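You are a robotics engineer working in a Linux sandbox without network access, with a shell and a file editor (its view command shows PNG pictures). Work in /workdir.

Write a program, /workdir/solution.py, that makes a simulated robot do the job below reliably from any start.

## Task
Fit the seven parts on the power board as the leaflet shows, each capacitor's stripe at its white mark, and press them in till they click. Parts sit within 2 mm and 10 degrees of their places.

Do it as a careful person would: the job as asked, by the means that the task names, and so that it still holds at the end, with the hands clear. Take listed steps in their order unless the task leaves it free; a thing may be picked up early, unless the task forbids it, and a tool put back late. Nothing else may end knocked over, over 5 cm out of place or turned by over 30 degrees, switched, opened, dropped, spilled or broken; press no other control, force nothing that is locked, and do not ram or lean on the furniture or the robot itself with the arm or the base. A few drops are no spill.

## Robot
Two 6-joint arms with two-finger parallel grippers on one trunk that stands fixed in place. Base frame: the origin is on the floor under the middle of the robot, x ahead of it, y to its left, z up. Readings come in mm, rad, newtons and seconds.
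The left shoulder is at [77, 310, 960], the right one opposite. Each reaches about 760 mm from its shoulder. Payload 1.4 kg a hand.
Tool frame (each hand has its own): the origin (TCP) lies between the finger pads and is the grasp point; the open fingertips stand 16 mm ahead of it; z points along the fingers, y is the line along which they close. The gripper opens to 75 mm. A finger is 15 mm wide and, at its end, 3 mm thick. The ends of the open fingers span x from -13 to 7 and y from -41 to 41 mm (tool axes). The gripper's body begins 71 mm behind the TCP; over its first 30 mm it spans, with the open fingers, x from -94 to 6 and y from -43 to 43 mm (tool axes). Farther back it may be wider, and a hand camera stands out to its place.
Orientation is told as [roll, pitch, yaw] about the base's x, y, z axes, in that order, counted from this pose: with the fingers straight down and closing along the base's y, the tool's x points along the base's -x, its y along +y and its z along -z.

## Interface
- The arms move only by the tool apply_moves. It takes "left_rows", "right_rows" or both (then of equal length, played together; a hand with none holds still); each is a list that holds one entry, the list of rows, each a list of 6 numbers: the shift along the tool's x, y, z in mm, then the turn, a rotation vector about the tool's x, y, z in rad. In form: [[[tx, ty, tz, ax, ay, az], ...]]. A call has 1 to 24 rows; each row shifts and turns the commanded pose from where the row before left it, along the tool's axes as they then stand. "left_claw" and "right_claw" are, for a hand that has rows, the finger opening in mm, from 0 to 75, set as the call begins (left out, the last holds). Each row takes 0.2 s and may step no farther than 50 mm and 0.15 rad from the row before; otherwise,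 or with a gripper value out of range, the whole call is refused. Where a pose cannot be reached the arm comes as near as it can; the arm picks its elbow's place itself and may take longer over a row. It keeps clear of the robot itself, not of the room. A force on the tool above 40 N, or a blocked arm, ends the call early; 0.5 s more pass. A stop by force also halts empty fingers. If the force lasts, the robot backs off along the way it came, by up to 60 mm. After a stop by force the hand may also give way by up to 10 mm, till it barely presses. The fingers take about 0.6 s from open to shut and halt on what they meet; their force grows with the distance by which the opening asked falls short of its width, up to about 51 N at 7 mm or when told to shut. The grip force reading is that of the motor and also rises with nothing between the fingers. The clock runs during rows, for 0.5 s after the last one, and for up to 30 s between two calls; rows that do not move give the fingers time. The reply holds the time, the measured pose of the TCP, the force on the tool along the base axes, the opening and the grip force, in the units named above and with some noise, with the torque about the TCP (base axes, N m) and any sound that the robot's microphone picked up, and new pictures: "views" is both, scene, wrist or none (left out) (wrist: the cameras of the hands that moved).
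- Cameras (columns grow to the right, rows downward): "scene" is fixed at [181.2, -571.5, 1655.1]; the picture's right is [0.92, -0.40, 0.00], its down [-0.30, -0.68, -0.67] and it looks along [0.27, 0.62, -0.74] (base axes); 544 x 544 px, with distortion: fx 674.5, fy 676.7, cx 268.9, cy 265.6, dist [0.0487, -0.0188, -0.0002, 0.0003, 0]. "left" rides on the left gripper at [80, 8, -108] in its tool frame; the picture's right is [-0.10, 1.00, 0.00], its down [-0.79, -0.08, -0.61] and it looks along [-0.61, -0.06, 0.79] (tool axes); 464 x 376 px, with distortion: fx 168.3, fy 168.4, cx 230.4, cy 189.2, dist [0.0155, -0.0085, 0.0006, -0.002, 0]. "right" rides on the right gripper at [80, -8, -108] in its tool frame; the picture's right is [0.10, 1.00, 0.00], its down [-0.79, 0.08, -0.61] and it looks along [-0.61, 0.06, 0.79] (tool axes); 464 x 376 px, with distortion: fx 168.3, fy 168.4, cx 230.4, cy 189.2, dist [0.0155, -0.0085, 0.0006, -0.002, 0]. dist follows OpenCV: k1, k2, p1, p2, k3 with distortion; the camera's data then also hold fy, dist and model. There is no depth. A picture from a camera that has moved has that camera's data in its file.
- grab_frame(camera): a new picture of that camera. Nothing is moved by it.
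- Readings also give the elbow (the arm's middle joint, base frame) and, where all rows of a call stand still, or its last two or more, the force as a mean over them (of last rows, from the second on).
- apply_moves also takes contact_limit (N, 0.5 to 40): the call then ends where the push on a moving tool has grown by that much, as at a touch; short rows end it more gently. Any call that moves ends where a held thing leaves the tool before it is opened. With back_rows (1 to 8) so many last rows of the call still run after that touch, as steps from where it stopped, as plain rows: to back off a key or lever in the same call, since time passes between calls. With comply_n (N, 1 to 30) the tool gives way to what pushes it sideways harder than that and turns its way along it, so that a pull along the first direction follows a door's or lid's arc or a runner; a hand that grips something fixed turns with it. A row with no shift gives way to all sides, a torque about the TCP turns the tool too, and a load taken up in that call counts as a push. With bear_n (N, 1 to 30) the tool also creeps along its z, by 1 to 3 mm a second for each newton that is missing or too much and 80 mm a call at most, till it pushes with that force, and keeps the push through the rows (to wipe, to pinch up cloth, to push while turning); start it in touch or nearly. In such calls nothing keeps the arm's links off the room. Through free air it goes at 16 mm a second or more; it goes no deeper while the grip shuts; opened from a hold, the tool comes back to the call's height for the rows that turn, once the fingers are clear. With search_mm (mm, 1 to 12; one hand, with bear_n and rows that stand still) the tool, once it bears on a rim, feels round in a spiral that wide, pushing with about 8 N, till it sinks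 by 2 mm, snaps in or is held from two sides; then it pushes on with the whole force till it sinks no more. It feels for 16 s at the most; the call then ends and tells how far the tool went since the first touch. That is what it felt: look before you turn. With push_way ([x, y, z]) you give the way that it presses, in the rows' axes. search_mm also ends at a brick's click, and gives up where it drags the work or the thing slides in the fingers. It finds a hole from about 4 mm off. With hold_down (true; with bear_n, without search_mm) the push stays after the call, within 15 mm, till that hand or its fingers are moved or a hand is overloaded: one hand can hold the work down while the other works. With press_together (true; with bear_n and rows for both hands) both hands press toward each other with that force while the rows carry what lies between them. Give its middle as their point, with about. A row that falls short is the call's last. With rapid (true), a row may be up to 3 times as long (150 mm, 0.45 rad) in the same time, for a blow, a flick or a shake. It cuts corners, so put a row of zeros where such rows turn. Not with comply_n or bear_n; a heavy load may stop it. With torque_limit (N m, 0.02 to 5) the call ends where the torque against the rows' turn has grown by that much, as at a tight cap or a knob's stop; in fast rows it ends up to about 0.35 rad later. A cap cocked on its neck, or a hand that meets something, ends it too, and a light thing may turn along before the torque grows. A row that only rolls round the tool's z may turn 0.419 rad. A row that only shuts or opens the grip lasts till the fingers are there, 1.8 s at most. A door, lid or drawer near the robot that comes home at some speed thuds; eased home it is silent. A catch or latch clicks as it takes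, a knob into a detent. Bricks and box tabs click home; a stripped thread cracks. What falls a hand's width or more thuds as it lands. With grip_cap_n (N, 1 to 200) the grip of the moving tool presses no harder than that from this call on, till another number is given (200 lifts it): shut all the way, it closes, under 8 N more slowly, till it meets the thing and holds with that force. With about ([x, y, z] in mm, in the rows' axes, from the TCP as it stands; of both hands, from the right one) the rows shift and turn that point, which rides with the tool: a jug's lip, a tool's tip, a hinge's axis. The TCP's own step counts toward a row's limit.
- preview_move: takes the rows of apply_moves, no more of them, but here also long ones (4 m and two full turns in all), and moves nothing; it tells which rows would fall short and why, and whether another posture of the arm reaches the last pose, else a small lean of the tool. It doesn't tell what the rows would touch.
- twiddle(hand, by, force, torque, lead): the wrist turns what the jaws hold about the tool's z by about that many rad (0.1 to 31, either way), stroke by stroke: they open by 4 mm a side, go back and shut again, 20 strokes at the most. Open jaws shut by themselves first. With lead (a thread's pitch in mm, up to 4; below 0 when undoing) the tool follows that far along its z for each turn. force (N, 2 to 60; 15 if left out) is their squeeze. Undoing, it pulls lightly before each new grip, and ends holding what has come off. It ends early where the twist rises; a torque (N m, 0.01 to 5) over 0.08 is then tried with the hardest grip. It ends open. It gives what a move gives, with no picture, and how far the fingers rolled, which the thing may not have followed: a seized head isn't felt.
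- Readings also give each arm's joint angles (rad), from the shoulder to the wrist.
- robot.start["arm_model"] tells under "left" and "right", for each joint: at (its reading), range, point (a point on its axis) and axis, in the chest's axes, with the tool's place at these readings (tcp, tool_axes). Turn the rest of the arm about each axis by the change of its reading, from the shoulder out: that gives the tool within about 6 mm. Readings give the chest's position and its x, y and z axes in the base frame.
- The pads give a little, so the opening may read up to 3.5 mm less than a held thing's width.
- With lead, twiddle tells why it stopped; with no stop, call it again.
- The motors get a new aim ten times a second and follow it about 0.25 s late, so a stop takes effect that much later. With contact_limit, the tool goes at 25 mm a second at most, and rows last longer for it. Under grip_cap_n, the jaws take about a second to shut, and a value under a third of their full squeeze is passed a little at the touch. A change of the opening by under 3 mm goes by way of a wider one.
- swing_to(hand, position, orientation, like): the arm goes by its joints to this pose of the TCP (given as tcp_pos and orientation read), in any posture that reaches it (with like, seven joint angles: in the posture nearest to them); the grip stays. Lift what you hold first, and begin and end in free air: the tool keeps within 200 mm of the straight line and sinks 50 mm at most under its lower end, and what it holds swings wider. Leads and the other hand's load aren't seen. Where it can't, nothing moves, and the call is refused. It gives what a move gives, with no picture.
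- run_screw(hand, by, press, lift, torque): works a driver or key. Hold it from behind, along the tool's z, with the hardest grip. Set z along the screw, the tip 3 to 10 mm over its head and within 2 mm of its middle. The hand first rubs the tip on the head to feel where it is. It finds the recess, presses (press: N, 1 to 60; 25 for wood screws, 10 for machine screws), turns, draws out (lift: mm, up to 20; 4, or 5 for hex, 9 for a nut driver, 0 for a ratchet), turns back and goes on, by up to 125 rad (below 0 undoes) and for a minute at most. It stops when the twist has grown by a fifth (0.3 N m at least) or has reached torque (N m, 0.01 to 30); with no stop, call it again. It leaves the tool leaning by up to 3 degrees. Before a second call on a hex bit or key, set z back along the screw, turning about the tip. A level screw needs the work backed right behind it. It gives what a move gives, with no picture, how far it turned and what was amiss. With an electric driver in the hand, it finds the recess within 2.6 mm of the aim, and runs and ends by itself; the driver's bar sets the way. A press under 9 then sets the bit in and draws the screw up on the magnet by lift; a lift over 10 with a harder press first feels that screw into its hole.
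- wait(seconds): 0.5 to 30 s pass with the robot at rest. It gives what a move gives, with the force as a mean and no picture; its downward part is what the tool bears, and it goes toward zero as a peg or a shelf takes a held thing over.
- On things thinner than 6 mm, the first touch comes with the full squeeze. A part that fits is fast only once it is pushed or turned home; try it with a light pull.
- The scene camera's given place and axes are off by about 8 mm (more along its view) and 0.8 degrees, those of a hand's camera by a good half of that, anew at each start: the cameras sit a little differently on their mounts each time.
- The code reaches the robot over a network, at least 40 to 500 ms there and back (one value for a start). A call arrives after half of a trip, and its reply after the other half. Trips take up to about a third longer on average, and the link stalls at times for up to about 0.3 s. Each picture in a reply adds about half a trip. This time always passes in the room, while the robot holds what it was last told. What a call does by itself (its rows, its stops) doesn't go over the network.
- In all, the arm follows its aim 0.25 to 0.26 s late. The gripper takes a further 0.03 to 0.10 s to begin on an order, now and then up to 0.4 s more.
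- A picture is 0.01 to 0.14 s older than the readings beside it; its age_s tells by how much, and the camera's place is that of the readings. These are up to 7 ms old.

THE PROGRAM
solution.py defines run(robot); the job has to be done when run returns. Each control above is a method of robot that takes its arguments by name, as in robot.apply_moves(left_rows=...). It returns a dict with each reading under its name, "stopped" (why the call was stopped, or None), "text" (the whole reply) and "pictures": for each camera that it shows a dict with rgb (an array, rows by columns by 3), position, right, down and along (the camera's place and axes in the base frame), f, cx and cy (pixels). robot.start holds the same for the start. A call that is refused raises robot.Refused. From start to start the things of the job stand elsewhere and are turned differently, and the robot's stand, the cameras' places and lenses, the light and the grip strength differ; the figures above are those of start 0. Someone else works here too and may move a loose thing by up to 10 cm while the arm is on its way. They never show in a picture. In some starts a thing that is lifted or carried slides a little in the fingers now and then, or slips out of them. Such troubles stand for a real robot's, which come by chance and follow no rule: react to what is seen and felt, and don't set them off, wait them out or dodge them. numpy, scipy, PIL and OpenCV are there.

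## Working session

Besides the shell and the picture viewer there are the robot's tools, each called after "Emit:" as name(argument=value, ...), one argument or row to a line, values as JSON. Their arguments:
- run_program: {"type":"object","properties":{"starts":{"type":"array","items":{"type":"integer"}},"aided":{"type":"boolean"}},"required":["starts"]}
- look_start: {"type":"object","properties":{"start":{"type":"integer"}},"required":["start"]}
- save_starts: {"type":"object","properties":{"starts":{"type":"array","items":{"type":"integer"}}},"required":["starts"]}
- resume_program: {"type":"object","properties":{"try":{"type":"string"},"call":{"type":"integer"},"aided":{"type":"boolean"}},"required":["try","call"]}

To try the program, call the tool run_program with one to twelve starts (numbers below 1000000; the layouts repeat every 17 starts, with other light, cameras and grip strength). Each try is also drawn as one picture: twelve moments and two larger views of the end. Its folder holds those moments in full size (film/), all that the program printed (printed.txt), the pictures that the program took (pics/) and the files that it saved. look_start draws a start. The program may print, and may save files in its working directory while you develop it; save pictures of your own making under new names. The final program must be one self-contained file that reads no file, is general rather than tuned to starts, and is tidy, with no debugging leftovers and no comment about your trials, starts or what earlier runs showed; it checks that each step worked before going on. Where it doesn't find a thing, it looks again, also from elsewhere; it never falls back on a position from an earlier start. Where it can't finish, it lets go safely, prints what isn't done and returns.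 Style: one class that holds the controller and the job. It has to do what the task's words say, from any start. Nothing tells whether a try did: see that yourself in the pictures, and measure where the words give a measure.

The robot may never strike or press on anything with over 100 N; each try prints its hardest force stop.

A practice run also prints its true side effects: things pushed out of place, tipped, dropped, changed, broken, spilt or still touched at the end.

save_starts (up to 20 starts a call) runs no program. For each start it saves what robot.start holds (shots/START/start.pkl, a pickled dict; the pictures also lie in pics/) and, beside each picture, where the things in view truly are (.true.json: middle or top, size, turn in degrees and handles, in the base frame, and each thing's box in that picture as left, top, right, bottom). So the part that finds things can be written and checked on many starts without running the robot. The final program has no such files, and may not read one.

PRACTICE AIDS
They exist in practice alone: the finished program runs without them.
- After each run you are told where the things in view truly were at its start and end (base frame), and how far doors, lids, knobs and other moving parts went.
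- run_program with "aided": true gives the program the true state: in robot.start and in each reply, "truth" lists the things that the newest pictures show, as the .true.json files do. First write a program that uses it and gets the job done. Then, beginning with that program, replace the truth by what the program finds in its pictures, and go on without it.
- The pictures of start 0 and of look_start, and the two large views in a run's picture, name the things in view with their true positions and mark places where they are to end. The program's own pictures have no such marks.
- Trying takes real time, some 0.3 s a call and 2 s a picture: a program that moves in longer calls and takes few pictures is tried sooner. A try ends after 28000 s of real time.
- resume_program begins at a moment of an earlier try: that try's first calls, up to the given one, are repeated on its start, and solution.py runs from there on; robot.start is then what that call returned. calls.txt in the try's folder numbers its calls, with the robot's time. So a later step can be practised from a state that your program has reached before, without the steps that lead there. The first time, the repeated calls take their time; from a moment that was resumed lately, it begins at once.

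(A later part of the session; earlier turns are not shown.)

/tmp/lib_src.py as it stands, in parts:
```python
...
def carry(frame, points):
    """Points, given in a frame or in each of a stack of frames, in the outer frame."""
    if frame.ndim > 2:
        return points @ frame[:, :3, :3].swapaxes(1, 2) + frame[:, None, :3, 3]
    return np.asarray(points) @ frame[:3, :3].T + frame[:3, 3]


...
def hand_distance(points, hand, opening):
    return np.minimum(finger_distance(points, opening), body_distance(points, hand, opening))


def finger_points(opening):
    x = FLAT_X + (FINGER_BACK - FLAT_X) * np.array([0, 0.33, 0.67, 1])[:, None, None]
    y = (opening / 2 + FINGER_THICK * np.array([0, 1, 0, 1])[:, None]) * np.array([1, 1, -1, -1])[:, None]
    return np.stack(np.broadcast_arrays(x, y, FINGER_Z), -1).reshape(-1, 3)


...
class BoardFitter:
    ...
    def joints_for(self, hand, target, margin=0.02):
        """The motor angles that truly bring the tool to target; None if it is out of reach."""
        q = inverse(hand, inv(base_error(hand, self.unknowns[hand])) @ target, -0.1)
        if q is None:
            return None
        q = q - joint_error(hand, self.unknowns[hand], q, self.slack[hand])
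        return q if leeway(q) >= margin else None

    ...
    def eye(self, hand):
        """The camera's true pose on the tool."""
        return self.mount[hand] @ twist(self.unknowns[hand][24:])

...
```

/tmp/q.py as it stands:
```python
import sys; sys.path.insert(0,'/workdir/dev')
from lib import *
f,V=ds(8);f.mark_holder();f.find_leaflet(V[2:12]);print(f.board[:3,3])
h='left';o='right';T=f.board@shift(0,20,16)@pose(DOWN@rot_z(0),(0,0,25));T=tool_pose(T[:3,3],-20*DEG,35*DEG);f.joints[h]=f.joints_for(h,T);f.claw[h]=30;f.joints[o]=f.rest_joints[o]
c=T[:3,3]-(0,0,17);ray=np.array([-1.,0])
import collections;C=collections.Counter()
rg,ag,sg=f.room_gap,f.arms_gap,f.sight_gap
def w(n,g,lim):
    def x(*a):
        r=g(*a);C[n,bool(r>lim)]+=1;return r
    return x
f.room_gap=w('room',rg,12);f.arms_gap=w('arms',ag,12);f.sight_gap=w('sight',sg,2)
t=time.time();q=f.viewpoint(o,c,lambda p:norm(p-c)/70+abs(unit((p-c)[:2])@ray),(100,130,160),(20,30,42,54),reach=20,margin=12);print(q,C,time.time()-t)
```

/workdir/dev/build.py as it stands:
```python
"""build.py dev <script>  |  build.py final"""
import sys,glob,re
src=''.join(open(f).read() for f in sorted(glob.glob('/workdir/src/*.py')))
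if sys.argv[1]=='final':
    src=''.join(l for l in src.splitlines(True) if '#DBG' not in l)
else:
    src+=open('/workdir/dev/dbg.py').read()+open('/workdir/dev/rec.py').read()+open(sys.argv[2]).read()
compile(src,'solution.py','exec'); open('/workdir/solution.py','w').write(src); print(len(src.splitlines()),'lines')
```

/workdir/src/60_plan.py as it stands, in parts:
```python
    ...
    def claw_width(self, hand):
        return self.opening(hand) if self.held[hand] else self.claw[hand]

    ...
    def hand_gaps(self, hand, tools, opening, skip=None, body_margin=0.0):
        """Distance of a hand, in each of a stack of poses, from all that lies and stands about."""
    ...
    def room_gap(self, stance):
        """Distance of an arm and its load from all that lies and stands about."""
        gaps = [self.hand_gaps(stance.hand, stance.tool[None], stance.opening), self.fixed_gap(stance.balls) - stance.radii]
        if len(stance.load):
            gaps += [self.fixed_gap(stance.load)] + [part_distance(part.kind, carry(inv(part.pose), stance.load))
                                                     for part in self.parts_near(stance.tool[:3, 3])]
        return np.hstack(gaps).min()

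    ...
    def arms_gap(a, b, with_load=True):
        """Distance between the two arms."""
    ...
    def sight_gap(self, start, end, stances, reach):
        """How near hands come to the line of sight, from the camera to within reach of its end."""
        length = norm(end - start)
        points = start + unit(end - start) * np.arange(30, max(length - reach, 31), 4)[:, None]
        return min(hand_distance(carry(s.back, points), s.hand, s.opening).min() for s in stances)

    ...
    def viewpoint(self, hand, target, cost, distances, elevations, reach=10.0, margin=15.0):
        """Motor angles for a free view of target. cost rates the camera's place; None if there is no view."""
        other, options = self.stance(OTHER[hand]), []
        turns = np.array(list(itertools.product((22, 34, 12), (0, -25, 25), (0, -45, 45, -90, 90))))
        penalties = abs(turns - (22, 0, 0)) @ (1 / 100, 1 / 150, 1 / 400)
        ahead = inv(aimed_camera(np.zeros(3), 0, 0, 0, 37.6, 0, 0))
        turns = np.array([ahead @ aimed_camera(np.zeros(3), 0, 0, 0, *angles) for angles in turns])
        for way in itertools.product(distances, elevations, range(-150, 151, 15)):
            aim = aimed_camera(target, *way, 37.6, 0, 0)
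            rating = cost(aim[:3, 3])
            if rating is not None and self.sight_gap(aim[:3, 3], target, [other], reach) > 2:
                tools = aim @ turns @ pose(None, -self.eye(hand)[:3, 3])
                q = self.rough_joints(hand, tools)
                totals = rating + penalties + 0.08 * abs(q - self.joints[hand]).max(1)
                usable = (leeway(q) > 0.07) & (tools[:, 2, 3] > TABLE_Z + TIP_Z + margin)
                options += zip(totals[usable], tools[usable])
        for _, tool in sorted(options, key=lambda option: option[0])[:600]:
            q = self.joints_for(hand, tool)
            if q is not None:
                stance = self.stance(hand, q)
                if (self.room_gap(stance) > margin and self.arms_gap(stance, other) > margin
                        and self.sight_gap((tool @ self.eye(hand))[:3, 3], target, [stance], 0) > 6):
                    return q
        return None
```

```bash
cd /workdir; python3 - <<'E'
s=open('src/60_plan.py').read()
old=s[s.index('        for _, tool in sorted(options, key'):]
new='''        options.sort(key=lambda option: option[0])
        opening = round(self.claw_width(hand))
        for first in range(0, len(options), 100):
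            tools = np.array([tool for _, tool in options[first:first + 100]])
            fingers = carry(other.back @ tools, finger_points(opening)[::3])
            tools = tools[hand_distance(fingers, other.hand, other.opening).min(1) > margin]
            for tool in tools[self.hand_gaps(hand, tools, opening) > margin] if len(tools) else ():
                q = self.joints_for(hand, tool)
                stance = None if q is None else self.stance(hand, q)
                if (stance and self.arms_gap(stance, other) > margin and self.room_gap(stance) > margin
                        and self.sight_gap((tool @ self.eye(hand))[:3, 3], target, [stance], 0) > 6):
                    return q
        return None

'''
s=s.replace(old,new)
open('src/60_plan.py','w').write(s)
E
echo 'print((f.tool(o),forward(o,q)@f.eye(o))[1][:3,3]-c)' >> /tmp/q.py; OMP_NUM_THREADS=1 timeout 100 python3 /tmp/q.py; sed -i 's/(100,130,160),(20,30,42,54)/(110,135,160,190),(20,30,42,54)/' dev/p6.py;  python3 dev/build.py dev dev/p6.py; OMP_NUM_THREADS=1 timeout 400 python3 dev/fake.py 16; grep -E "observer|=====|cpu" /tmp/f/start16/out.txt | cut -c1-200
```

```text
[424.83  -8.47 790.  ]
[ 0.28  0.94  2.08 -1.4   0.57 -1.6 ] Counter({('sight', True): 127, ('sight', False): 126, ('arms', False): 16, ('arms', True): 1, ('room', True): 1}) 0.18900561332702637
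[-64.24 -53.14  58.24]
1843 lines
16 240 calls 1734 rows 85 pics []
135 ===== barrel jack (np.float64(2.3874781107671392), 'right') 0.18
157 no observer
189 ===== ring choke (np.float64(1.5334676782923364), 'left') 0.15
209 no observer
242 ===== small capacitor (np.float64(2.688595917427096), 'right') 0.96
266 observer says [ 0. -0.  0.  0.  0.  0.] slip in part [ 0.14 -2.14  0.56]
288 ===== small capacitor (np.float64(2.7378827960251493), 'right') 0.74
317 no observer
350 ===== transformer (np.float64(1.7257567004751144), 'left') 0.09
374 observer says [0. 0. 0. 0. 0. 0.] slip in part [-1.52  1.16 -0.25]
407 ===== heat sink (np.float64(3.2207320090219174), 'left') 0.05
432 observer says [-0. -0.  0.  0.  0.  0.] slip in part [0.4  1.43 0.96]
453 ===== large capacitor (np.float64(2.498700498722471), 'right') 0.75
482 observer says [  0.   0.   0.   0.  -0. -40.] slip in part [ 1.84 -3.65  4.64]
515 cpu 32.91
```

Emit:
run_program(
  starts=[200,201,16,33,26,3],
  aided=true,
)

```text
start 200: the program ran to its end; ended at 376 s after 170 calls; force stops 0; side effects: none; picture: runs/012_start200/film.png
truly, at the start (base frame, mm): barrel jack middle [651.0, -208.0, 779.0], turned -118.0 degrees; ring choke middle [344.0, 281.0, 782.0], turned 24.0 degrees; small capacitor middle [520.0, -138.0, 785.0], turned -118.0 degrees; small capacitor middle [560.0, -160.0, 785.0], turned -28.0 degrees; transformer middle [397.0, 293.0, 786.0], turned -75.0 degrees; heat sink middle [501.0, 376.0, 769.0], turned -113.0 degrees; large capacitor middle [570.0, -215.0, 779.0], turned 68.0 degrees; left parts block middle [397.0, 293.0, 768.0], turned -75.0 degrees
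truly, at the end (base frame, mm): barrel jack middle [651.0, -208.0, 779.0], turned -118.0 degrees; ring choke middle [344.0, 281.0, 782.0], turned 24.0 degrees; small capacitor middle [520.0, -138.0, 785.0], turned -118.0 degrees; small capacitor middle [560.0, -160.0, 785.0], turned -28.0 degrees; transformer middle [397.0, 293.0, 786.0], turned -75.0 degrees; heat sink middle [501.0, 376.0, 769.0], turned -113.0 degrees; large capacitor middle [570.0, -215.0, 779.0], turned 68.0 degrees; left parts block middle [397.0, 293.0, 768.0], turned -75.0 degrees; right parts block middle [586.0, -174.0, 768.0], turned -118.0 degrees; power board leaflet middle [695.0, 154.0, 893.0], turned -89.0 degrees

start 201: the program ran to its end; ended at 70 s after 131 calls; force stops 0; side effects: none; picture: runs/012_start201/film.png
truly, at the start (base frame, mm): barrel jack middle [605.0, -231.0, 779.0], turned -110.0 degrees; ring choke middle [248.0, 264.0, 782.0], turned -1.0 degrees; small capacitor middle [454.0, -161.0, 782.0], turned -48.0 degrees; small capacitor middle [541.0, -152.0, 766.0], turned -60.0 degrees; transformer middle [324.0, 237.0, 786.0], turned -106.0 degrees; heat sink middle [368.0, 157.0, 768.0], turned 76.0 degrees; large capacitor middle [557.0, -224.0, 787.0], turned -1.0 degrees; left parts block middle [324.0, 237.0, 768.0], turned -106.0 degrees; power board leaflet middle [597.0, 110.0, 893.0], turned -74.0 degrees
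truly, at the end (base frame, mm): barrel jack middle [605.0, -231.0, 779.0], turned -110.0 degrees; ring choke middle [248.0, 264.0, 782.0], turned -1.0 degrees; small capacitor middle [454.0, -161.0, 782.0], turned -48.0 degrees; small capacitor middle [541.0, -152.0, 766.0], turned -60.0 degrees; transformer middle [324.0, 237.0, 786.0], turned -106.0 degrees; heat sink middle [368.0, 157.0, 768.0], turned 76.0 degrees; large capacitor middle [557.0, -224.0, 787.0], turned -1.0 degrees; power board leaflet middle [597.0, 110.0, 893.0], turned -74.0 degrees; right parts block middle [536.0, -207.0, 768.0], turned -110.0 degrees; left parts block middle [324.0, 237.0, 768.0], turned -106.0 degrees

start 16: the program ran to its end; ended at 467 s after 142 calls; force stops 0; side effects: pw small1 is still touched; picture: runs/012_start16/film.png
truly, at the start (base frame, mm): barrel jack middle [494.0, -244.0, 779.0], turned -76.0 degrees; ring choke middle [507.0, 200.0, 786.0], turned -84.0 degrees; small capacitor middle [351.0, -279.0, 785.0], turned -76.0 degrees; small capacitor middle [394.0, -268.0, 785.0], turned 14.0 degrees; transformer middle [562.0, 205.0, 786.0], turned -84.0 degrees; heat sink middle [621.0, 211.0, 788.0], turned -84.0 degrees; large capacitor middle [443.0, -256.0, 790.0], turned -166.0 degrees; right parts block middle [423.0, -261.0, 768.0], turned -76.0 degrees; left parts block middle [562.0, 205.0, 768.0], turned -84.0 degrees
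truly, at the end (base frame, mm): barrel jack middle [508.0, -103.0, 797.0], turned -79.0 degrees; ring choke middle [506.0, 199.0, 786.0], turned -84.0 degrees; small capacitor middle [556.0, -112.0, 796.0], turned 2.0 degrees; small capacitor middle [522.0, -97.0, 803.0], turned -89.0 degrees; transformer middle [562.0, 205.0, 786.0], turned -84.0 degrees; heat sink middle [621.0, 211.0, 788.0], turned -84.0 degrees; large capacitor middle [443.0, -256.0, 790.0], turned -166.0 degrees; right parts block middle [423.0, -261.0, 768.0], turned -76.0 degrees; power board leaflet middle [793.0, -14.0, 893.0], turned -89.0 degrees; left parts block middle [562.0, 205.0, 768.0], turned -84.0 degrees

start 33: the program ran to its end; ended at 593 s after 183 calls; force stops 1, the hardest at 40 N; side effects: none; picture: runs/012_start33/film.png
truly, at the start (base frame, mm): barrel jack middle [494.0, -244.0, 779.0], turned -76.0 degrees; ring choke middle [507.0, 200.0, 786.0], turned -84.0 degrees; small capacitor middle [351.0, -279.0, 785.0], turned -76.0 degrees; small capacitor middle [394.0, -268.0, 785.0], turned 14.0 degrees; transformer middle [562.0, 205.0, 786.0], turned -84.0 degrees; heat sink middle [621.0, 211.0, 788.0], turned -84.0 degrees; large capacitor middle [443.0, -256.0, 790.0], turned -166.0 degrees; right parts block middle [423.0, -261.0, 768.0], turned -76.0 degrees; left parts block middle [562.0, 205.0, 768.0], turned -84.0 degrees
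truly, at the end (base frame, mm): barrel jack middle [495.0, -243.0, 779.0], turned -76.0 degrees; ring choke middle [491.0, -3.0, 796.0], turned -89.0 degrees; small capacitor middle [562.0, -93.0, 797.0], turned 109.0 degrees; small capacitor middle [552.0, -166.0, 766.0], turned 22.0 degrees; transformer middle [553.0, -48.0, 805.0], turned -92.0 degrees; heat sink middle [620.0, 211.0, 788.0], turned -84.0 degrees; large capacitor middle [413.0, -121.0, 771.0], turned 106.0 degrees; right parts block middle [425.0, -260.0, 768.0], turned -76.0 degrees; left parts block middle [561.0, 205.0, 768.0], turned -84.0 degrees; power board leaflet middle [793.0, -14.0, 893.0], turned -89.0 degrees
The right arm can't be eased: it found no way there; nothing moved

start 26: the program ran to its end; ended at 546 s after 183 calls; force stops 2, the hardest at 40 N; side effects: pw block1 is still touched; picture: runs/012_start26/film.png
truly, at the start (base frame, mm): barrel jack middle [496.0, -263.0, 783.0], turned -138.0 degrees; ring choke middle [458.0, 200.0, 786.0], turned -75.0 degrees; small capacitor middle [360.0, -177.0, 785.0], turned -116.0 degrees; small capacitor middle [401.0, -197.0, 785.0], turned -26.0 degrees; transformer middle [511.0, 214.0, 786.0], turned -75.0 degrees; heat sink middle [569.0, 229.0, 788.0], turned -75.0 degrees; large capacitor middle [445.0, -219.0, 790.0], turned 154.0 degrees; left parts block middle [511.0, 214.0, 768.0], turned -75.0 degrees; right parts block middle [428.0, -210.0, 768.0], turned -116.0 degrees
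truly, at the end (base frame, mm): barrel jack middle [495.0, -263.0, 783.0], turned -138.0 degrees; ring choke middle [483.0, -4.0, 796.0], turned -90.0 degrees; small capacitor middle [559.0, -94.0, 799.0], turned -89.0 degrees; small capacitor middle [532.0, -94.0, 799.0], turned -90.0 degrees; transformer middle [546.0, -51.0, 805.0], turned -90.0 degrees; heat sink middle [568.0, 230.0, 788.0], turned -75.0 degrees; large capacitor middle [445.0, -219.0, 790.0], turned 153.0 degrees; right parts block middle [427.0, -210.0, 768.0], turned -117.0 degrees; left parts block middle [511.0, 215.0, 768.0], turned -75.0 degrees; power board leaflet middle [775.0, -80.0, 893.0], turned -96.0 degrees
The right arm can't be eased: it found no way there; nothing moved
The right arm can't be eased: it found no way there; nothing moved
The right arm can't be eased: it found no way there; nothing moved
The right arm can't be eased: it found no way there; nothing moved
The right arm can't be eased: it found no way there; nothing moved
The right arm can't be eased: it found no way there; nothing moved

start 3: the program crashed; ended at 98 s after 25 calls; force stops 0; side effects: none; picture: runs/012_start3/film.png
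truly, at the start (base frame, mm): barrel jack middle [548.0, -123.0, 779.0], turned -70.0 degrees; ring choke middle [289.0, 302.0, 766.0], turned 76.0 degrees; small capacitor middle [409.0, -174.0, 785.0], turned -70.0 degrees; small capacitor middle [451.0, -158.0, 785.0], turned 20.0 degrees; transformer middle [377.0, 259.0, 786.0], turned -79.0 degrees; heat sink middle [436.0, 271.0, 788.0], turned -79.0 degrees; large capacitor middle [498.0, -141.0, 790.0], turned -160.0 degrees; left parts block middle [377.0, 259.0, 768.0], turned -79.0 degrees; right parts block middle [479.0, -148.0, 768.0], turned -70.0 degrees; power board leaflet middle [660.0, 178.0, 893.0], turned -73.0 degrees
truly, at the end (base frame, mm): barrel jack middle [548.0, -123.0, 779.0], turned -70.0 degrees; ring choke middle [289.0, 302.0, 766.0], turned 76.0 degrees; small capacitor middle [409.0, -174.0, 785.0], turned -70.0 degrees; small capacitor middle [451.0, -158.0, 785.0], turned 20.0 degrees; transformer middle [377.0, 259.0, 786.0], turned -79.0 degrees; heat sink middle [436.0, 271.0, 788.0], turned -79.0 degrees; large capacitor middle [498.0, -141.0, 790.0], turned -160.0 degrees; left parts block middle [377.0, 259.0, 768.0], turned -79.0 degrees; right parts block middle [479.0, -148.0, 768.0], turned -70.0 degrees; power board leaflet middle [660.0, 178.0, 893.0], turned -73.0 degrees
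Traceback (most recent call last):
  File "solution.py", line 1817, in run
    f.park(OTHER[h]);V=close_views(f,h,[np.array(c) for n,c in truth if c[1]*s>0]);views+=V
                       ~~~~~~~~~~~^^^^^^^^^^^^^^^^^^^^^^^^^^^^^^^^^^^^^^^^^^^^^^^^
  File "solution.py", line 1776, in close_views
    f.travel(h,q,views='wrist');V.append(f.look(h));cam=f.camera(V[-1]);seen.append((cam[:3,3],cam))
    ~~~~~~~~^^^^^^^^^^^^^^^^^^^
  File "solution.py", line 1360, in travel
    raise Mishap(f"no clear way for the {hand} arm")
<run_path>.Mishap: no clear way for the left arm
```

```bash
cd /workdir; grep -vE "sight|^[0-9]+ (block|leaflet)|^ \[|grasp" runs/012_start26/out.txt | cut -c1-330 | head -120
```

```text
103 ring choke [-2.89  0.48 -2.39] 0 -75.00 [  0.69  -0.84 104.94] [-1650]
103 transformer [-0.43  1.   -2.48] 0 -75.00 [ -0.38   0.65 -75.2 ] [-9575, -9475]
103 !!! none heat sink
146 barrel jack [-2.28 -0.9  -1.62] 90 -138.00 [ -39.29  102.71 -103.33] [-1214, -966, -936, -838]
146 small capacitor [-2.74  0.77 -0.85] 0 -116.00 [  -0.17    1.87 -114.6 ] [-2002, -1681]
146 small capacitor [-2.6   0.58 -1.13] 0 -26.00 [ -0.41   0.41 -25.75] [-2072, -1858]
146 large capacitor [-2.81  1.39 -1.38] 0 154.00 [ -0.45   0.35 151.21] [-2304]
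146 ===== ring choke (np.float64(2.6935956639660588), 'left') 0.10
158 confirm ring choke [ 1.48 -1.61  0.55  0.89  0.56 -0.25] miss 0.30 0.17 661 -1436.87
160   approach left [-1.04 -1.62 -0.96 -0.24  0.03 -0.18] [ 3.  0. -5.  6.  4. -0.] [-21.  39.  10. -60.   4.  23.] [1.5 1.  0.8]
162   approach left [0.72 0.29 0.1  0.15 0.04 0.27] [ 0. -1.  3. -1. -3. -5.] [-21.  39.  10. -60.   4.  23.] [-0.2 -0.3  0.5]
164   approach left [-1.27  1.05 -0.95 -0.05  0.11 -0.35] [-3. -1. -3. -2.  3. 10.] [-21.  41.   8. -58.   4.  23.] [0.2 0.5 0.2]
166   approach left [ 1.05 -0.12  0.04  0.01  0.13  0.1 ] [-0. -4.  8. -5. -0. -2.] [-21.  41.   8. -58.   4.  23.] [-0.2  0.2  1.1]
169 closed left 9.10 10.00 56.50 [-0.2  0.2  1.9]
171 in hand ring choke [ 0.07 -0.53 -0.32  0.07 -1.33 -0.11] sd [0.55 0.18 0.99 0.62 2.44 0.61] miss 0.14 700 -759.41 []
177 in hand ring choke [ 0.13  0.11 -0.58  0.09  0.38 -0.05] sd [0.65 0.21 1.17 0.64 2.22 0.64] miss 0.15 702 -559.51 []
182 in hand ring choke [ 0.34  0.07 -0.7   0.05 -0.08 -0.34] sd [0.58 0.2  1.03 0.62 0.76 0.59] miss 0.13 1175 -1287.56 [[ 1.41  0.68 -0.44]]
182 observer says [ 0.62 -0.02  0.45  0.21  0.08  0.27] slip in part [ 1.44 -0.69 -0.29]
184   approach left [ 1.29 -0.03 -2.37  0.17  0.03 -0.11] [ -1. -12.  14.  -5.  -1.   3.] [ -0.  11.  35. -46.   0.   0.] [ 0.6  0.4 -1. ]
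186   approach left [-0.85  1.21 -1.61  0.14 -0.02 -0.07] [ -0.   4. -14.   8.  -2.   3.] [ -0.  11.  35. -46.   0.   0.] [1.3 0.3 0.3]
188   approach left [ 0.71  0.06  4.29 -0.05 -0.2   0.1 ] [-1.  6.  6. -8. -1. -1.] [ -0.  11.  35. -46.   0.   0.] [ 0.4 -0.3  0.2]
190   approach left [ 0.87 -0.11  2.47 -0.07 -0.18  0.08] [-1.  3.  5. -3. -1. -1.] [ -0.  11.  35. -46.   0.   0.] [1.4 0.  0.9]
190 above [-0.14 -0.94 11.47 -0.18  0.07  0.08]
192 touch [-0.05 -0.5   1.49  0.06 -0.02  0.13] [0.2 0.2 6.2]
195 SEARCH [-1.31  0.41 -2.41  0.16  0.49  0.23] [ 1.5 -1.  -2.8] 9.10 ['the left tool went since the first touch: [-0.2, -0.9, -4.4]', 'heard: snap', 'stopped in row 4 (left hand): it sank and bears again, or is held from two sides; the commanded pose is now the measured one']
196 rest [-1.43 -0.03 -1.85  0.07  0.5   0.21] [ 2.3 -1.3  0.3]
199 BEAR [-2.09  0.19 -4.92 -0.14  0.89  0.27] [-1.8  4.  15.3] 9.10 
201 up [ 0.27  2.07 11.53  0.46  0.07  0.16] [-0.3 -0.4 -0.7] ['heard: pop']
201 in hand ring choke [ 0.15  0.08 -0.06  0.22 -4.06 -0.03] sd [0.64 0.19 1.24 0.63 2.15 0.63] miss 0.23 705 -584.26 []
204   approach left [ 1.17  1.06  2.58 -0.21  0.02  0.07] [-4.  1.  7. -8.  4.  2.] [ -0.   8.  41. -49.   0.   0.] [ 0.3  0.2 -0.2]
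205   approach left [-1.84  0.28 -4.19  0.17  0.16 -0.14] [  2.   1. -19.  13.  -1.   1.] [ -0.   8.  41. -49.   0.   0.] [0.3 0.5 0.7]
207   approach left [-0.4  -0.77  0.7   0.   -0.02 -0.07] [ 2.  0.  2. -2. -0. -0.] [ -0.   8.  41. -49.   0.   0.] [ 0.7  0.1 -0.1]
209   approach left [-0.54 -0.36 -1.    0.22  0.19 -0.08] [ 2. -7.  9. -8. -2.  0.] [ -0.   8.  41. -49.   0.   0.] [-0.8  0.9  0.5]
209 above [-0.26  0.62  7.99  0.19 -0.22 -0.08]
210 touch [-0.75 -0.35  1.97 -0.05 -0.07  0.  ] [-0.3  0.4  5.4]
227 SEARCH [ 0.08 -1.85 -0.7  -4.86  4.95 -1.03] [-1.8  0.7  7.4] 9.10 ['the left tool went since the first touch: [-0.1, 0.4, -0.8]']
228 rest [-1.48 -2.83  2.29 -5.17  5.41 -0.97] [0.2 0.  2.9]
231 BEAR [-3.86 -4.77 -0.53 -4.89  5.72 -0.4 ] [-6.2  6.4 13.7] 9.10 
233 up [ 2.07 -0.36 15.75  0.02  0.02  0.2 ] [-1.9  1.4  0.8] 
233 in hand ring choke [-0.28 -0.01  0.05  0.11 -3.87 -0.19] sd [0.64 0.19 1.24 0.63 2.11 0.64] miss 0.25 690 -608.80 []
238 ===== small capacitor (np.float64(3.4353652600999363), 'right') 0.96
248 confirm small capacitor [ 1.67  0.6  -0.47 -0.41 -0.51  0.05] miss 0.10 0.07 461 -653.71
250   approach right [ 0.45 -2.24  2.85 -0.05  0.17  0.18] [  7.   6.   5. -14.  -3. -10.] [ -5.  56.   9. -66.   1.   5.] [ 0.7  0.9 -0.3]
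252   approach right [-0.6  -1.32  0.44 -0.09  0.3  -0.3 ] [ 3.  0.  2. -8. -0.  2.] [ -5.  56.   9. -66.   1.   5.] [ 0.3 -0.1  1. ]
254   approach right [ 0.68  1.24  0.04 -0.   -0.03  0.14] [-3. -3.  5. -1.  0.  0.] [ -5.  58.   6. -65.   1.   5.] [-0.2  0.5  0.6]
258 closed right 11.70 13.00 55.90 [-0.2  0.   4.3]
260 in hand small capacitor [-0.24  0.65  0.73  1.09  0.73  2.6 ] sd [0.89 0.27 1.29 1.16 1.75 3.38] miss 0.11 456 -297.29 []
266 in hand small capacitor [-0.32 -0.1  -0.15  0.94  0.85  2.78] sd [0.95 0.3  1.37 1.24 2.   3.47] miss 0.09 451 -263.12 []
278 in hand small capacitor [ 0.14  0.26  0.08 -1.74  1.5  -5.41] sd [0.81 0.27 1.14 1.   1.63 2.52] miss 0.14 796 -483.08 [[1.47 0.18 0.96]]
278 observer says [-0.06 -0.46 -0.12 -1.33 -0.61  5.69] slip in part [ 0.37 -1.09 -1.34]
280   approach right [-2.62 -0.61 -3.57 -0.17  0.88  0.06] [  0. -10.   6. -11.  -3.  -0.] [  0.   6.  45. -50.  -0.  -0.] [0.9 1.4 0.1]
282   approach right [ 1.43  0.58  1.25  0.11 -0.19  0.12] [ 0. -4. 12. -4. -1. -2.] [  0.   6.  45. -50.  -0.  -0.] [0.5 0.4 0.1]
284   approach right [-0.24 -0.19 -1.92  0.08 -0.12  0.06] [  0.   5. -18.  15.  -1.  -1.] [  0.   6.  45. -50.  -0.  -0.] [1.  0.7 0.1]
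286   approach right [ 1.49  0.54  5.05  0.16 -0.42  0.12] [ 0.  5. 10. -7. -1. -2.] [  0.   6.  45. -50.  -0.  -0.] [-0.3  0.1  0. ]
286 above [-0.59  1.6  14.1   0.42  0.16  0.12]
290 SEARCH [-0.8   1.72 -1.98  0.67  0.39 -0.07] [ 0.7  0.6 -1.7] 11.70 ['the right tool went since the first touch: [-0.4, 0.1, -0.8]', 'heard: snap', 'stopped in row 4 (right hand): it sank and bears again, or is held from two sides; the commanded pose is now the measured one']
290 rest [-0.8   1.72 -1.98  0.67  0.39 -0.07] [ 0.7  0.6 -1.7]
293 BEAR [-0.88  2.49 -4.28  1.11  0.52 -0.07] [-4.5 -1.8 16.1] 11.60 
295 up [-0.79  1.9  -3.6   0.56  0.34 -0.06] [-3.5 -2.   8.3] 
295 in hand small capacitor [ 0.06  0.08  0.47  0.34 -0.16  1.48] sd [1.08 0.32 1.42 1.47 2.39 4.16] miss 0.08 448 -180.19 []
297   approach right [  2.28   0.45 -13.15   0.26  -0.5   -0.72] [  1.  -8. -38.  57.   2.  12.] [  0.   5.  46. -51.  -0.  -0.] [-1.8 -0.6 13.2]
299   approach right [  2.33   0.13 -12.84   0.2   -0.7    0.23] [  1.  -3. -47.  62.  -0.  -5.] [  0.   5.  46. -51.  -0.  -0.] [-4.1 -1.1 10.1]
301   approach right [  2.55   0.75 -13.15   0.27  -0.6    0.28] [  0.  -8. -38.  58.  -2.  -5.] [  0.   5.  46. -51.  -0.  -0.] [-2.8 -0.7  9.1]
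303   approach right [  2.38   0.63 -12.15   0.31  -0.65   0.16] [  1.  -4. -42.  58.  -2.  -3.] [  0.   5.  46. -51.  -0.  -0.] [-0.5 -0.5  9.8]
303 above [-0.76  2.64 -3.07  0.65  0.3   0.16]
320 SEARCH [-1.29  2.87 -3.93  2.24  1.33  0.15] [-5.9 -0.7  7. ] 11.70 ['the right tool went since the first touch: [0.1, 0.0, -0.2]']
320 rest [-1.29  2.87 -3.93  2.24  1.33  0.15] [-5.9 -0.7  7. ]
324 BEAR [-1.21  3.2  -6.28  2.25  1.3   0.1 ] [-6.5 -2.3 20.1] 11.70 
325 up [-0.57  3.12 -5.43  0.89  0.6   0.03] [-7.5 -1.9 13.7] 
325 in hand small capacitor [ 0.09  0.21 -0.53  0.3   3.21  0.69] sd [1.03 0.38 1.41 1.51 2.46 4.37] miss 0.05 457 -173.58 []
330 ===== small capacitor (np.float64(3.096010265761328), 'right') 1.04
340 confirm small capacitor [ 0.03  2.17 -0.83  1.31 -0.57  2.63] miss 0.11 0.08 475 -711.96
342   approach right [-1.29 -0.9  -3.09 -0.36  0.18  0.02] [-1. -6. -6.  7.  5. -0.] [ 12.  47.  13. -62.  -2. -12.] [-0.2 -0.1  0.3]
344   approach right [ 0.1   0.03 -0.04 -0.15  0.32  0.06] [-0. -5.  8. -9.  1. -1.] [ 12.  47.  13. -62.  -2. -12.] [-1.  -0.2  1. ]
346   approach right [ 0.5   0.2  -1.06  0.25 -0.34  0.21] [ 1.  0. -7. 12. -3. -4.] [ 12.  48.  10. -61.  -2. -12.] [-1.2 -0.1  0.8]
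349 closed right 11.50 13.00 58.30 [ 0.5 -0.1  0.5]
351 in hand small capacitor [-1.31  0.34 -1.13  3.27  2.95 12.08] sd [0.99 0.24 1.3  1.13 1.96 2.87] miss 0.08 465 -302.86 []
357 in hand small capacitor [-0.11  0.4   0.8  -1.69  1.22 -6.22] sd [1.   0.32 1.31 1.33 2.24 3.33] miss 0.10 464 -257.34 []
375 in hand small capacitor [-0.08  0.16  0.23 -0.01  0.3  -0.53] sd [1.   0.31 1.3  1.36 2.33 3.18] miss 0.08 477 -261.54 [[0.04 0.09 0.12]]
375 observer says [-0.14  0.08 -0.19 -0.28 -0.2   0.51] slip in part [-0.09 -0.01 -0.12]
377   approach right [-1.65 -1.6  -6.   -0.29  0.59  0.14] [  1. -10.  -5.   4.  -1.  -4.] [  0.  16.  28. -44.  -0.  -0.] [1.3 0.7 4.9]
379   approach right [-0.16 -0.67 -0.96  0.13 -0.18 -0.06] [  1.   5. -13.  12.  -1.  -0.] [  0.  16.  28. -44.  -0.  -0.] [ 0.3 -0.2 -0.2]
381   approach right [ 2.03  0.95  6.18  0.12 -0.33 -0.06] [ -0.   4.  18. -15.   1.   1.] [  0.  16.  28. -44.  -0.  -0.] [ 0.8 -0.2  0.5]
382   approach right [ 1.57  0.76  1.99  0.08 -0.2  -0.05] [-0. -2. 11. -5.  1.  1.] [  0.  16.  28. -44.  -0.  -0.] [0.1 0.2 1.3]
382 above [-0.76  1.65 11.01  0.2   0.08 -0.05]
384 touch [-0.14  0.51  1.4   0.19  0.07 -0.05] [-0.4  0.1  8.1]
401 SEARCH [-1.1   2.06 -2.23  1.52  0.59  0.56] [-1.  -1.8  9.1] 11.50 ['the right tool went since the first touch: [1.2, 0.2, -3.9]', 'stops so far: 1, the hardest at 40 N']
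402 rest [-1.08  2.53 -0.42  1.73  0.62  0.62] [2.5 1.1 0.9]
405 BEAR [-1.16  2.71 -3.49  1.7   0.64  0.71] [-6.6 -2.1 17.8] 11.50 ['stops so far: 1, the hardest at 40 N']
407 up [-1.24  2.4  -2.34  0.76  0.22  0.59] [-4.6 -1.   6.7] ['stops so far: 1, the hardest at 40 N']
407 in hand small capacitor [0. 0. 0. 0. 0. 0.] sd [ 1.89  0.6   1.89  5.47  3.4  15.45] miss 9.00 0 0.00 []
409   approach right [  2.27   1.2  -12.2    0.15  -0.59   0.61] [ -1. -16. -22.  50.  -1. -10.] [  0.  16.  28. -44.  -0.  -0.] [-4.2 -1.6 13.3]
411   approach right [  2.28   1.18 -11.81   0.21  -0.69   0.34] [ -1. -14. -25.  52.  -0.  -5.] [  0.  16.  28. -44.  -0.  -0.] [-4.  -2.  10.7]
413   approach right [  2.2    1.36 -11.22   0.29  -0.75   0.29] [ -1. -12. -27.  53.  -1.  -4.] [  0.  16.  28. -44.  -0.  -0.] [-3.7 -2.   7.7]
415   approach right [  2.44   1.09 -10.52   0.38  -0.75   0.06] [  0. -11. -26.  52.  -1.  -1.] [  0.  16.  28. -44.  -0.  -0.] [-2.6 -0.8  4.3]
415 above [-1.22  2.67 -1.45  0.75  0.39  0.05]
416 touch [-1.08  2.42 -4.07  0.64  0.33  0.28] [-6.9 -2.2 18.4]
433 SEARCH [-0.94  2.29 -2.35  1.35  0.65  0.15] [-2.8 -2.1  8.6] 11.50 ['the right tool went since the first touch: [-0.1, -0.1, 0.1]', 'stops so far: 1, the hardest at 40 N']
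434 rest [-1.27  2.36 -0.85  1.47  0.75  0.4 ] [-1.1 -0.8  1.3]
437 BEAR [-1.16  2.64 -3.39  1.63  0.78  0.45] [-3.6 -2.4 18.3] 11.50 ['stops so far: 1, the hardest at 40 N']
439 up [-0.99  2.47 -2.03  0.97  0.48  0.3 ] [-1.8 -2.1  6.6] ['stops so far: 1, the hardest at 40 N']
439 in hand small capacitor [0. 0. 0. 0. 0. 0.] sd [ 1.89  0.6   1.89  5.47  3.4  15.45] miss 9.00 0 0.00 []
443 ===== transformer (np.float64(3.5322803589468785), 'left') 0.18
456 confirm transformer [ 1.14  3.22  0.56 -0.05  0.72  0.14] miss 0.20 0.20 1612 -9525.29
458   approach left [-0.03  2.08  2.59  0.71  1.19  0.41] [ -2.   0.  27. -51.  -8.  -1.] [ 18.  65. -36. -35. -11. -15.] [-0.7  0.3  0. ]
460   approach left [-3.81  1.32 -0.01  0.6   1.4   0.38] [  2.   3.  12. -43.  -8.  -5.] [ 18.  65. -36. -35. -11. -15.] [-1.3  0.1  0.4]
462   approach left [-6.32  0.67 -3.71  0.39  1.71 -0.2 ] [  2.  -0.  -0. -30.   3.   1.] [ 17.  65. -38. -32. -11. -14.] [-1.8  0.9  0.7]
464   approach left [-4.02  1.88 -1.87  0.37  1.01  0.  ] [ -1.   2.  -2. -17.  -0.   2.] [ 17.  65. -38. -32. -11. -14.] [-1.   0.8  0.4]
468 closed left 29.30 30.00 55.90 [-0.7  0.7  0.5]
469 in hand transformer [ 0.68 -0.26 -3.32  0.45 -0.23 -0.33] sd [0.26 0.14 0.39 0.51 0.94 0.4 ] miss 0.17 2012 -2713.40 []
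475 in hand transformer [-0.21 -0.12  1.34 -0.03  3.45  0.23] sd [0.34 0.15 0.44 0.53 0.92 0.43] miss 0.14 1958 -2002.18 []
481 in hand transformer [-0.64 -0.09 -0.32  0.04 -7.27  0.38] sd [0.3  0.13 0.47 0.26 0.32 0.29] miss 0.35 4983 -5777.16 [[ 3.5  -3.42 -4.76]]
481 observer says [ 0.04  1.76  0.79  7.26  0.28 -0.33] slip in part [ 3.45 -5.87  0.6 ]
483   approach left [ 1.14 -0.37 -4.06  0.49  1.24  0.31] [ -2. -29.  52. -49.   5.  -8.] [ -0.  21.  18. -39.   0.   0.] [ 0.  -0.2  2.8]
485   approach left [-0.02  2.22 -3.41  0.93  0.99  0.17] [ -3. -17.  29. -36.  -1.   0.] [ -0.  21.  18. -39.   0.   0.] [ 0.  -0.4 -0.2]
487   approach left [-0.05  1.14 -0.76  0.63  0.68  0.07] [ -1. -10.  23. -29.   0.   0.] [ -0.  21.  18. -39.   0.   0.] [ 0.1  0.  -1. ]
489   approach left [0.26 0.79 5.16 0.19 0.15 0.1 ] [ -1.   6.  12. -22.  -1.  -0.] [ -0.  21.  18. -39.   0.   0.] [ 0.1 -0.5  0.3]
489 above [-0.88  0.16 14.15 -0.15  0.19  0.1 ]
491 touch [-0.63  1.82  0.07 -0.56  0.45  0.22] [0.2 0.8 2.6]
508 SEARCH [-1.61  3.56 -1.36 -0.5   0.74 -0.92] [-8.   1.4 10.3] 29.30 ['the left tool went since the first touch: [0.3, -0.4, -0.1]', 'stops so far: 1, the hardest at 40 N']
```

```bash
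cd /workdir; for s in 26 16 33; do echo "== $s"; grep -E "=====|!!!|SEARCH|observer|above|touch|closed|heard| rest" runs/012_start$s/out.txt | sed "s/the commanded pose is now the measured one/SYNC/; s/tool went since the first touch//; s/it sank and bears again, or is held from two sides/SANK/; s/np.float64//" | cut -c1-230 | awk -v s=$s '(s!=26||$1>490)'; done
```

```text
== 26
491 touch [-0.63  1.82  0.07 -0.56  0.45  0.22] [0.2 0.8 2.6]
508 SEARCH [-1.61  3.56 -1.36 -0.5   0.74 -0.92] [-8.   1.4 10.3] 29.30 ['the left : [0.3, -0.4, -0.1]', 'stops so far: 1, the hardest at 40 N']
509 rest [-1.63  3.39  0.18 -0.47  0.83 -0.84] [-3.6  2.6  4.3]
517 above [ 0.3  -0.89  8.86 -0.11  0.07 -0.24]
519 touch [ 2.72  2.74  3.5   0.94 -0.66 -0.12] [-1.6  0.8  1.5]
526 SEARCH [14.47  2.51  3.62  8.37 -3.05  2.99] [0.8 0.4 8.2] 29.30 ['the left : [-4.3, -7.5, 0.6]', 'stops so far: 1, the hardest at 40 N']
527 rest [13.75  4.31  6.47  8.94 -3.08  3.45] [-1.1  2.1  1.3]
534 ===== large capacitor ((3.287954524211936), 'right') 1.36
546 !!! the right arm was stopped on its way
== 16
106 !!! none heat sink
140 ===== barrel jack ((3.872926357079389), 'right') 0.04
164 closed right 12.10 13.00 54.00 [0.7 1.1 1.9]
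172 no observer
184 above [ 0.02  1.35 11.16  0.24  0.25 -0.11]
186 touch [ 0.76  0.47  1.7   0.22  0.16 -0.12] [-0.2 -0.2  4.6]
204 SEARCH [ 0.59  0.67  0.53  2.64 -0.75 -0.13] [0.5 0.3 7.6] 12.10 ['the right : [0.0, -0.1, 0.0]']
205 rest [ 1.22  1.08  2.92  2.86 -0.92 -0.1 ] [0.6 1.1 0.3]
217 above [-0.05 -0.75  9.05 -0.2   0.06  0.06]
219 touch [ 0.3   0.34 -1.68 -0.03 -0.12  0.02] [0.8 0.8 4.2]
236 SEARCH [ 0.55  0.65 -2.71 -0.34  0.15 -0.35] [-5.4 -1.1  6.9] 12.10 ['the right : [0.1, 0.2, -0.1]']
237 rest [ 0.34  0.34 -0.91 -0.39  0.3  -0.32] [2.2 1.  1.8]
244 up [ 2.06 -0.8  12.44 -0.28 -0.03 -0.34] [-0.4 -0.6 -0.2] ['heard: pop']
249 ===== ring choke ((2.7555961474171298), 'left') 0.19
268 closed left 12.60 10.00 49.90 [0.5 1.1 1.9]
271 !!! the fingers didn't find the ring choke
271 ===== small capacitor ((3.3890286529384768), 'right') 0.86
291 closed right 11.50 13.00 54.20 [ 0.9 -0.7 -0.4]
312 observer says [ 0.08 -0.22  0.12 -0.14 -0.03  0.51] slip in part [-0.07  0.09 -0.05]
315 above [ 0.08 -0.84  9.12 -0.01  0.06  0.4 ]
320 SEARCH [-0.93  1.74 -0.55  0.25  0.17  0.31] [ 1.   1.  -2.5] 11.50 ['the right : [1.6, 0.6, -4.1]', 'heard: snap', 'stopped in row 4 (right hand): SANK; SYNC']
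321 rest [-1.02  1.98 -0.38  0.3   0.19  0.24] [ 0.9  0.7 -1. ]
328 up [-0.48 -0.11 16.31 -0.08  0.11  0.05] [-2.1 -0.5 -0.6] ['heard: pop']
336 above [-1.15  0.38  8.8   0.17 -0.08  0.02]
354 SEARCH [-2.98  1.59  1.06  7.97  3.92  0.22] [-0.2  0.5  7. ] 11.50 ['the right : [-0.2, -1.1, -0.4]']
356 rest [-2.18  3.53  3.73  8.44  4.14  0.03] [-0.2 -0.5  1.4]
364 ===== small capacitor ((3.2154531788358547), 'right') 1.05
386 closed right 11.70 13.00 48.30 [ 0.5 -0.1  1. ]
397 no observer
412 above [ 0.22  0.03  9.63 -0.01  0.02 -0.13]
414 touch [-0.15  0.73  1.6   0.16  0.14 -0.15] [-0.5  0.3  4.9]
421 SEARCH [ 0.36  1.82 -1.73  2.77  1.    0.04] [ 1.8  0.5 -0.4] 11.70 ['the right : [0.4, -1.1, -4.2]', 'heard: snap', 'stopped in row 4 (right hand): SANK; SYNC']
422 rest [ 0.39  1.85 -1.63  2.78  0.99 -0.02] [-0.2 -0.3 -1.8]
428 up [ 1.41 -1.42  8.74 -0.52 -0.46 -0.03] [-1.4 -1.   0.2] ['heard: pop']
437 above [ 0.57 -1.95  3.23 -0.33 -0.15  0.06]
438 touch [ 0.42 -2.19  0.52 -0.36 -0.08  0.09] [-4.7 -1.   4.3]
456 SEARCH [-0.16 -0.82 -4.24  0.15  0.19  0.05] [-0.9  0.3  9.7] 11.70 ['the right : [0.8, 0.3, -4.2]']
457 rest [-0.22 -1.22 -2.54  0.12  0.3   0.17] [-1.9  0.2  2.9]
467 !!! the right hand can't reach its aim
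== 33
108 !!! none heat sink
140 ===== barrel jack (inf,) 0.04
140 ===== ring choke ((2.843082583097561), 'left') 0.13
162 closed left 9.00 10.00 53.60 [ 0.9 -0.2  0.7]
179 observer says [ 0.7   0.03  0.31  0.34 -0.02  0.09] slip in part [ 2.26 -1.34 -2.04]
187 above [-0.8  -1.33 12.17 -0.3   0.13 -0.07]
189 touch [ 0.34  0.44  2.49 -0.12  0.03 -0.1 ] [-0.6  1.4  5.7]
206 SEARCH [-2.09  0.34  1.21 -4.65  4.32 -1.79] [-2.   0.7  8.8] 9.00 ['the left : [0.6, -0.1, -0.5]']
206 rest [-2.99 -0.64  3.66 -4.91  4.54 -1.84] [-1.2  0.6  1.8]
216 above [ 1.91 -1.79  8.68  0.03 -0.1   0.28]
218 touch [ 0.24 -0.87  2.76 -0.18  0.15  0.07] [-0.9  1.5  5.8]
235 SEARCH [ 0.96 -1.85  0.98 -6.35  5.47 -2.28] [-1.9  0.6  7.1] 9.00 ['the left : [-0.1, 0.4, -0.6]']
235 rest [-0.84 -3.13  3.49 -6.61  5.94 -2.35] [-3.   1.   1.2]
242 ===== small capacitor ((3.3413135044162137), 'right') 1.02
266 closed right 11.70 13.00 50.50 [ 1.  -0.1  2.8]
282 observer says [-0.34 -0.37  0.25 -0.53  0.33  1.34] slip in part [-1.18 -1.61  0.42]
292 above [ 1.38 -0.56 11.38 -0.06 -0.38 -0.17]
293 touch [ 0.24  1.69  2.22  0.54 -0.05 -0.14] [1.4 1.4 5.8]
310 SEARCH [ 1.69  3.3   0.11  5.83  1.72 -0.25] [-0.5 -0.5  8.8] 11.70 ['the right : [0.3, 0.4, -0.7]']
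311 rest [ 1.39  4.31  2.68  6.23  1.84 -0.18] [-0.9 -0.3  3. ]
326 above [ 0.67 -1.06  7.44 -0.35 -0.07 -0.29]
328 touch [ 0.25  0.02  1.72 -0.27 -0.05 -0.29] [-0.4 -0.1  4.1]
345 SEARCH [-0.6   2.11 -0.24  5.39  2.62  0.38] [-0.4 -0.8  9.3] 11.70 ['the right : [0.5, 0.2, -0.9]']
346 rest [-1.16  3.12  2.45  5.76  2.77  0.49] [ 0.1 -0.1  3.5]
358 ===== small capacitor ((3.197355673107649), 'right') 0.87
388 closed right 11.20 13.00 54.10 [-2.  -4.8 19.9]
400 no observer
416 above [ 29.58 -13.34   2.24  -2.65  -7.18  -0.03]
432 SEARCH [ 30.7  -13.17   2.55  -1.99  -6.51  -0.29] [-1.3 -4.8  6.1] 11.30 ['the right : [0.1, -0.2, -0.1]']
433 rest [ 34.49 -13.16   4.13  -1.96  -7.2   -0.29] [2.2 1.5 0.9]
442 above [-0.51  0.39  9.64  0.2   0.12  0.42]
460 SEARCH [ 0.13  1.08  3.16  3.87  1.22 -0.56] [-1.8 -0.6  8.1] 11.20 ['the right : [0.3, -0.2, -0.1]']
461 rest [ 0.02  1.78  5.32  4.07  1.24 -0.54] [0.3 0.3 2.3]
469 ===== transformer ((3.5207502185236472), 'left') 0.09
487 closed left 29.00 30.00 51.60 [-0.4  1.  -0.2]
499 observer says [-0.06 -0.08  0.05  0.19 -0.12  0.61] slip in part [-1.69 -0.91 -1.55]
506 above [-0.34 -1.06  8.82  0.03  0.1  -0.1 ]
508 touch [ 2.41  1.71  3.72  0.67 -0.53 -0.12] [-1.1  1.   3.6]
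526 SEARCH [ 5.71  8.8   3.41  8.24 -6.56  1.1 ] [-1.2  1.8  8.5] 29.00 ['the left : [1.2, 0.7, 1.3]']
527 rest [ 6.7  10.65  7.24  8.81 -6.8   1.34] [-0.9  0.6  0.8]
536 above [ 0.66 -2.36  8.28 -0.31  0.28 -0.19]
538 touch [ 1.58 -0.08 -0.44  0.22 -0.06 -0.22] [-1.2 -0.3  4. ]
555 SEARCH [ 2.22  1.41 -2.75  4.11  0.16  0.51] [-4.6  8.8  9.2] 29.10 ['the left : [0.4, 0.1, -0.6]']
556 rest [ 1.58  2.1  -0.3   4.37  0.37  0.6 ] [-2.2  4.6  0.5]
561 up [-1.49 -2.86 11.54 -0.32  0.37 -0.27] [-0.4  0.5 -0.3] ['heard: pop']
566 ===== large capacitor ((3.0925719417665656), 'right') 1.34
590 closed right 0.20 22.00 41.60 [-0.4  1.5  9.2]
593 !!! the fingers didn't find the large capacitor
```

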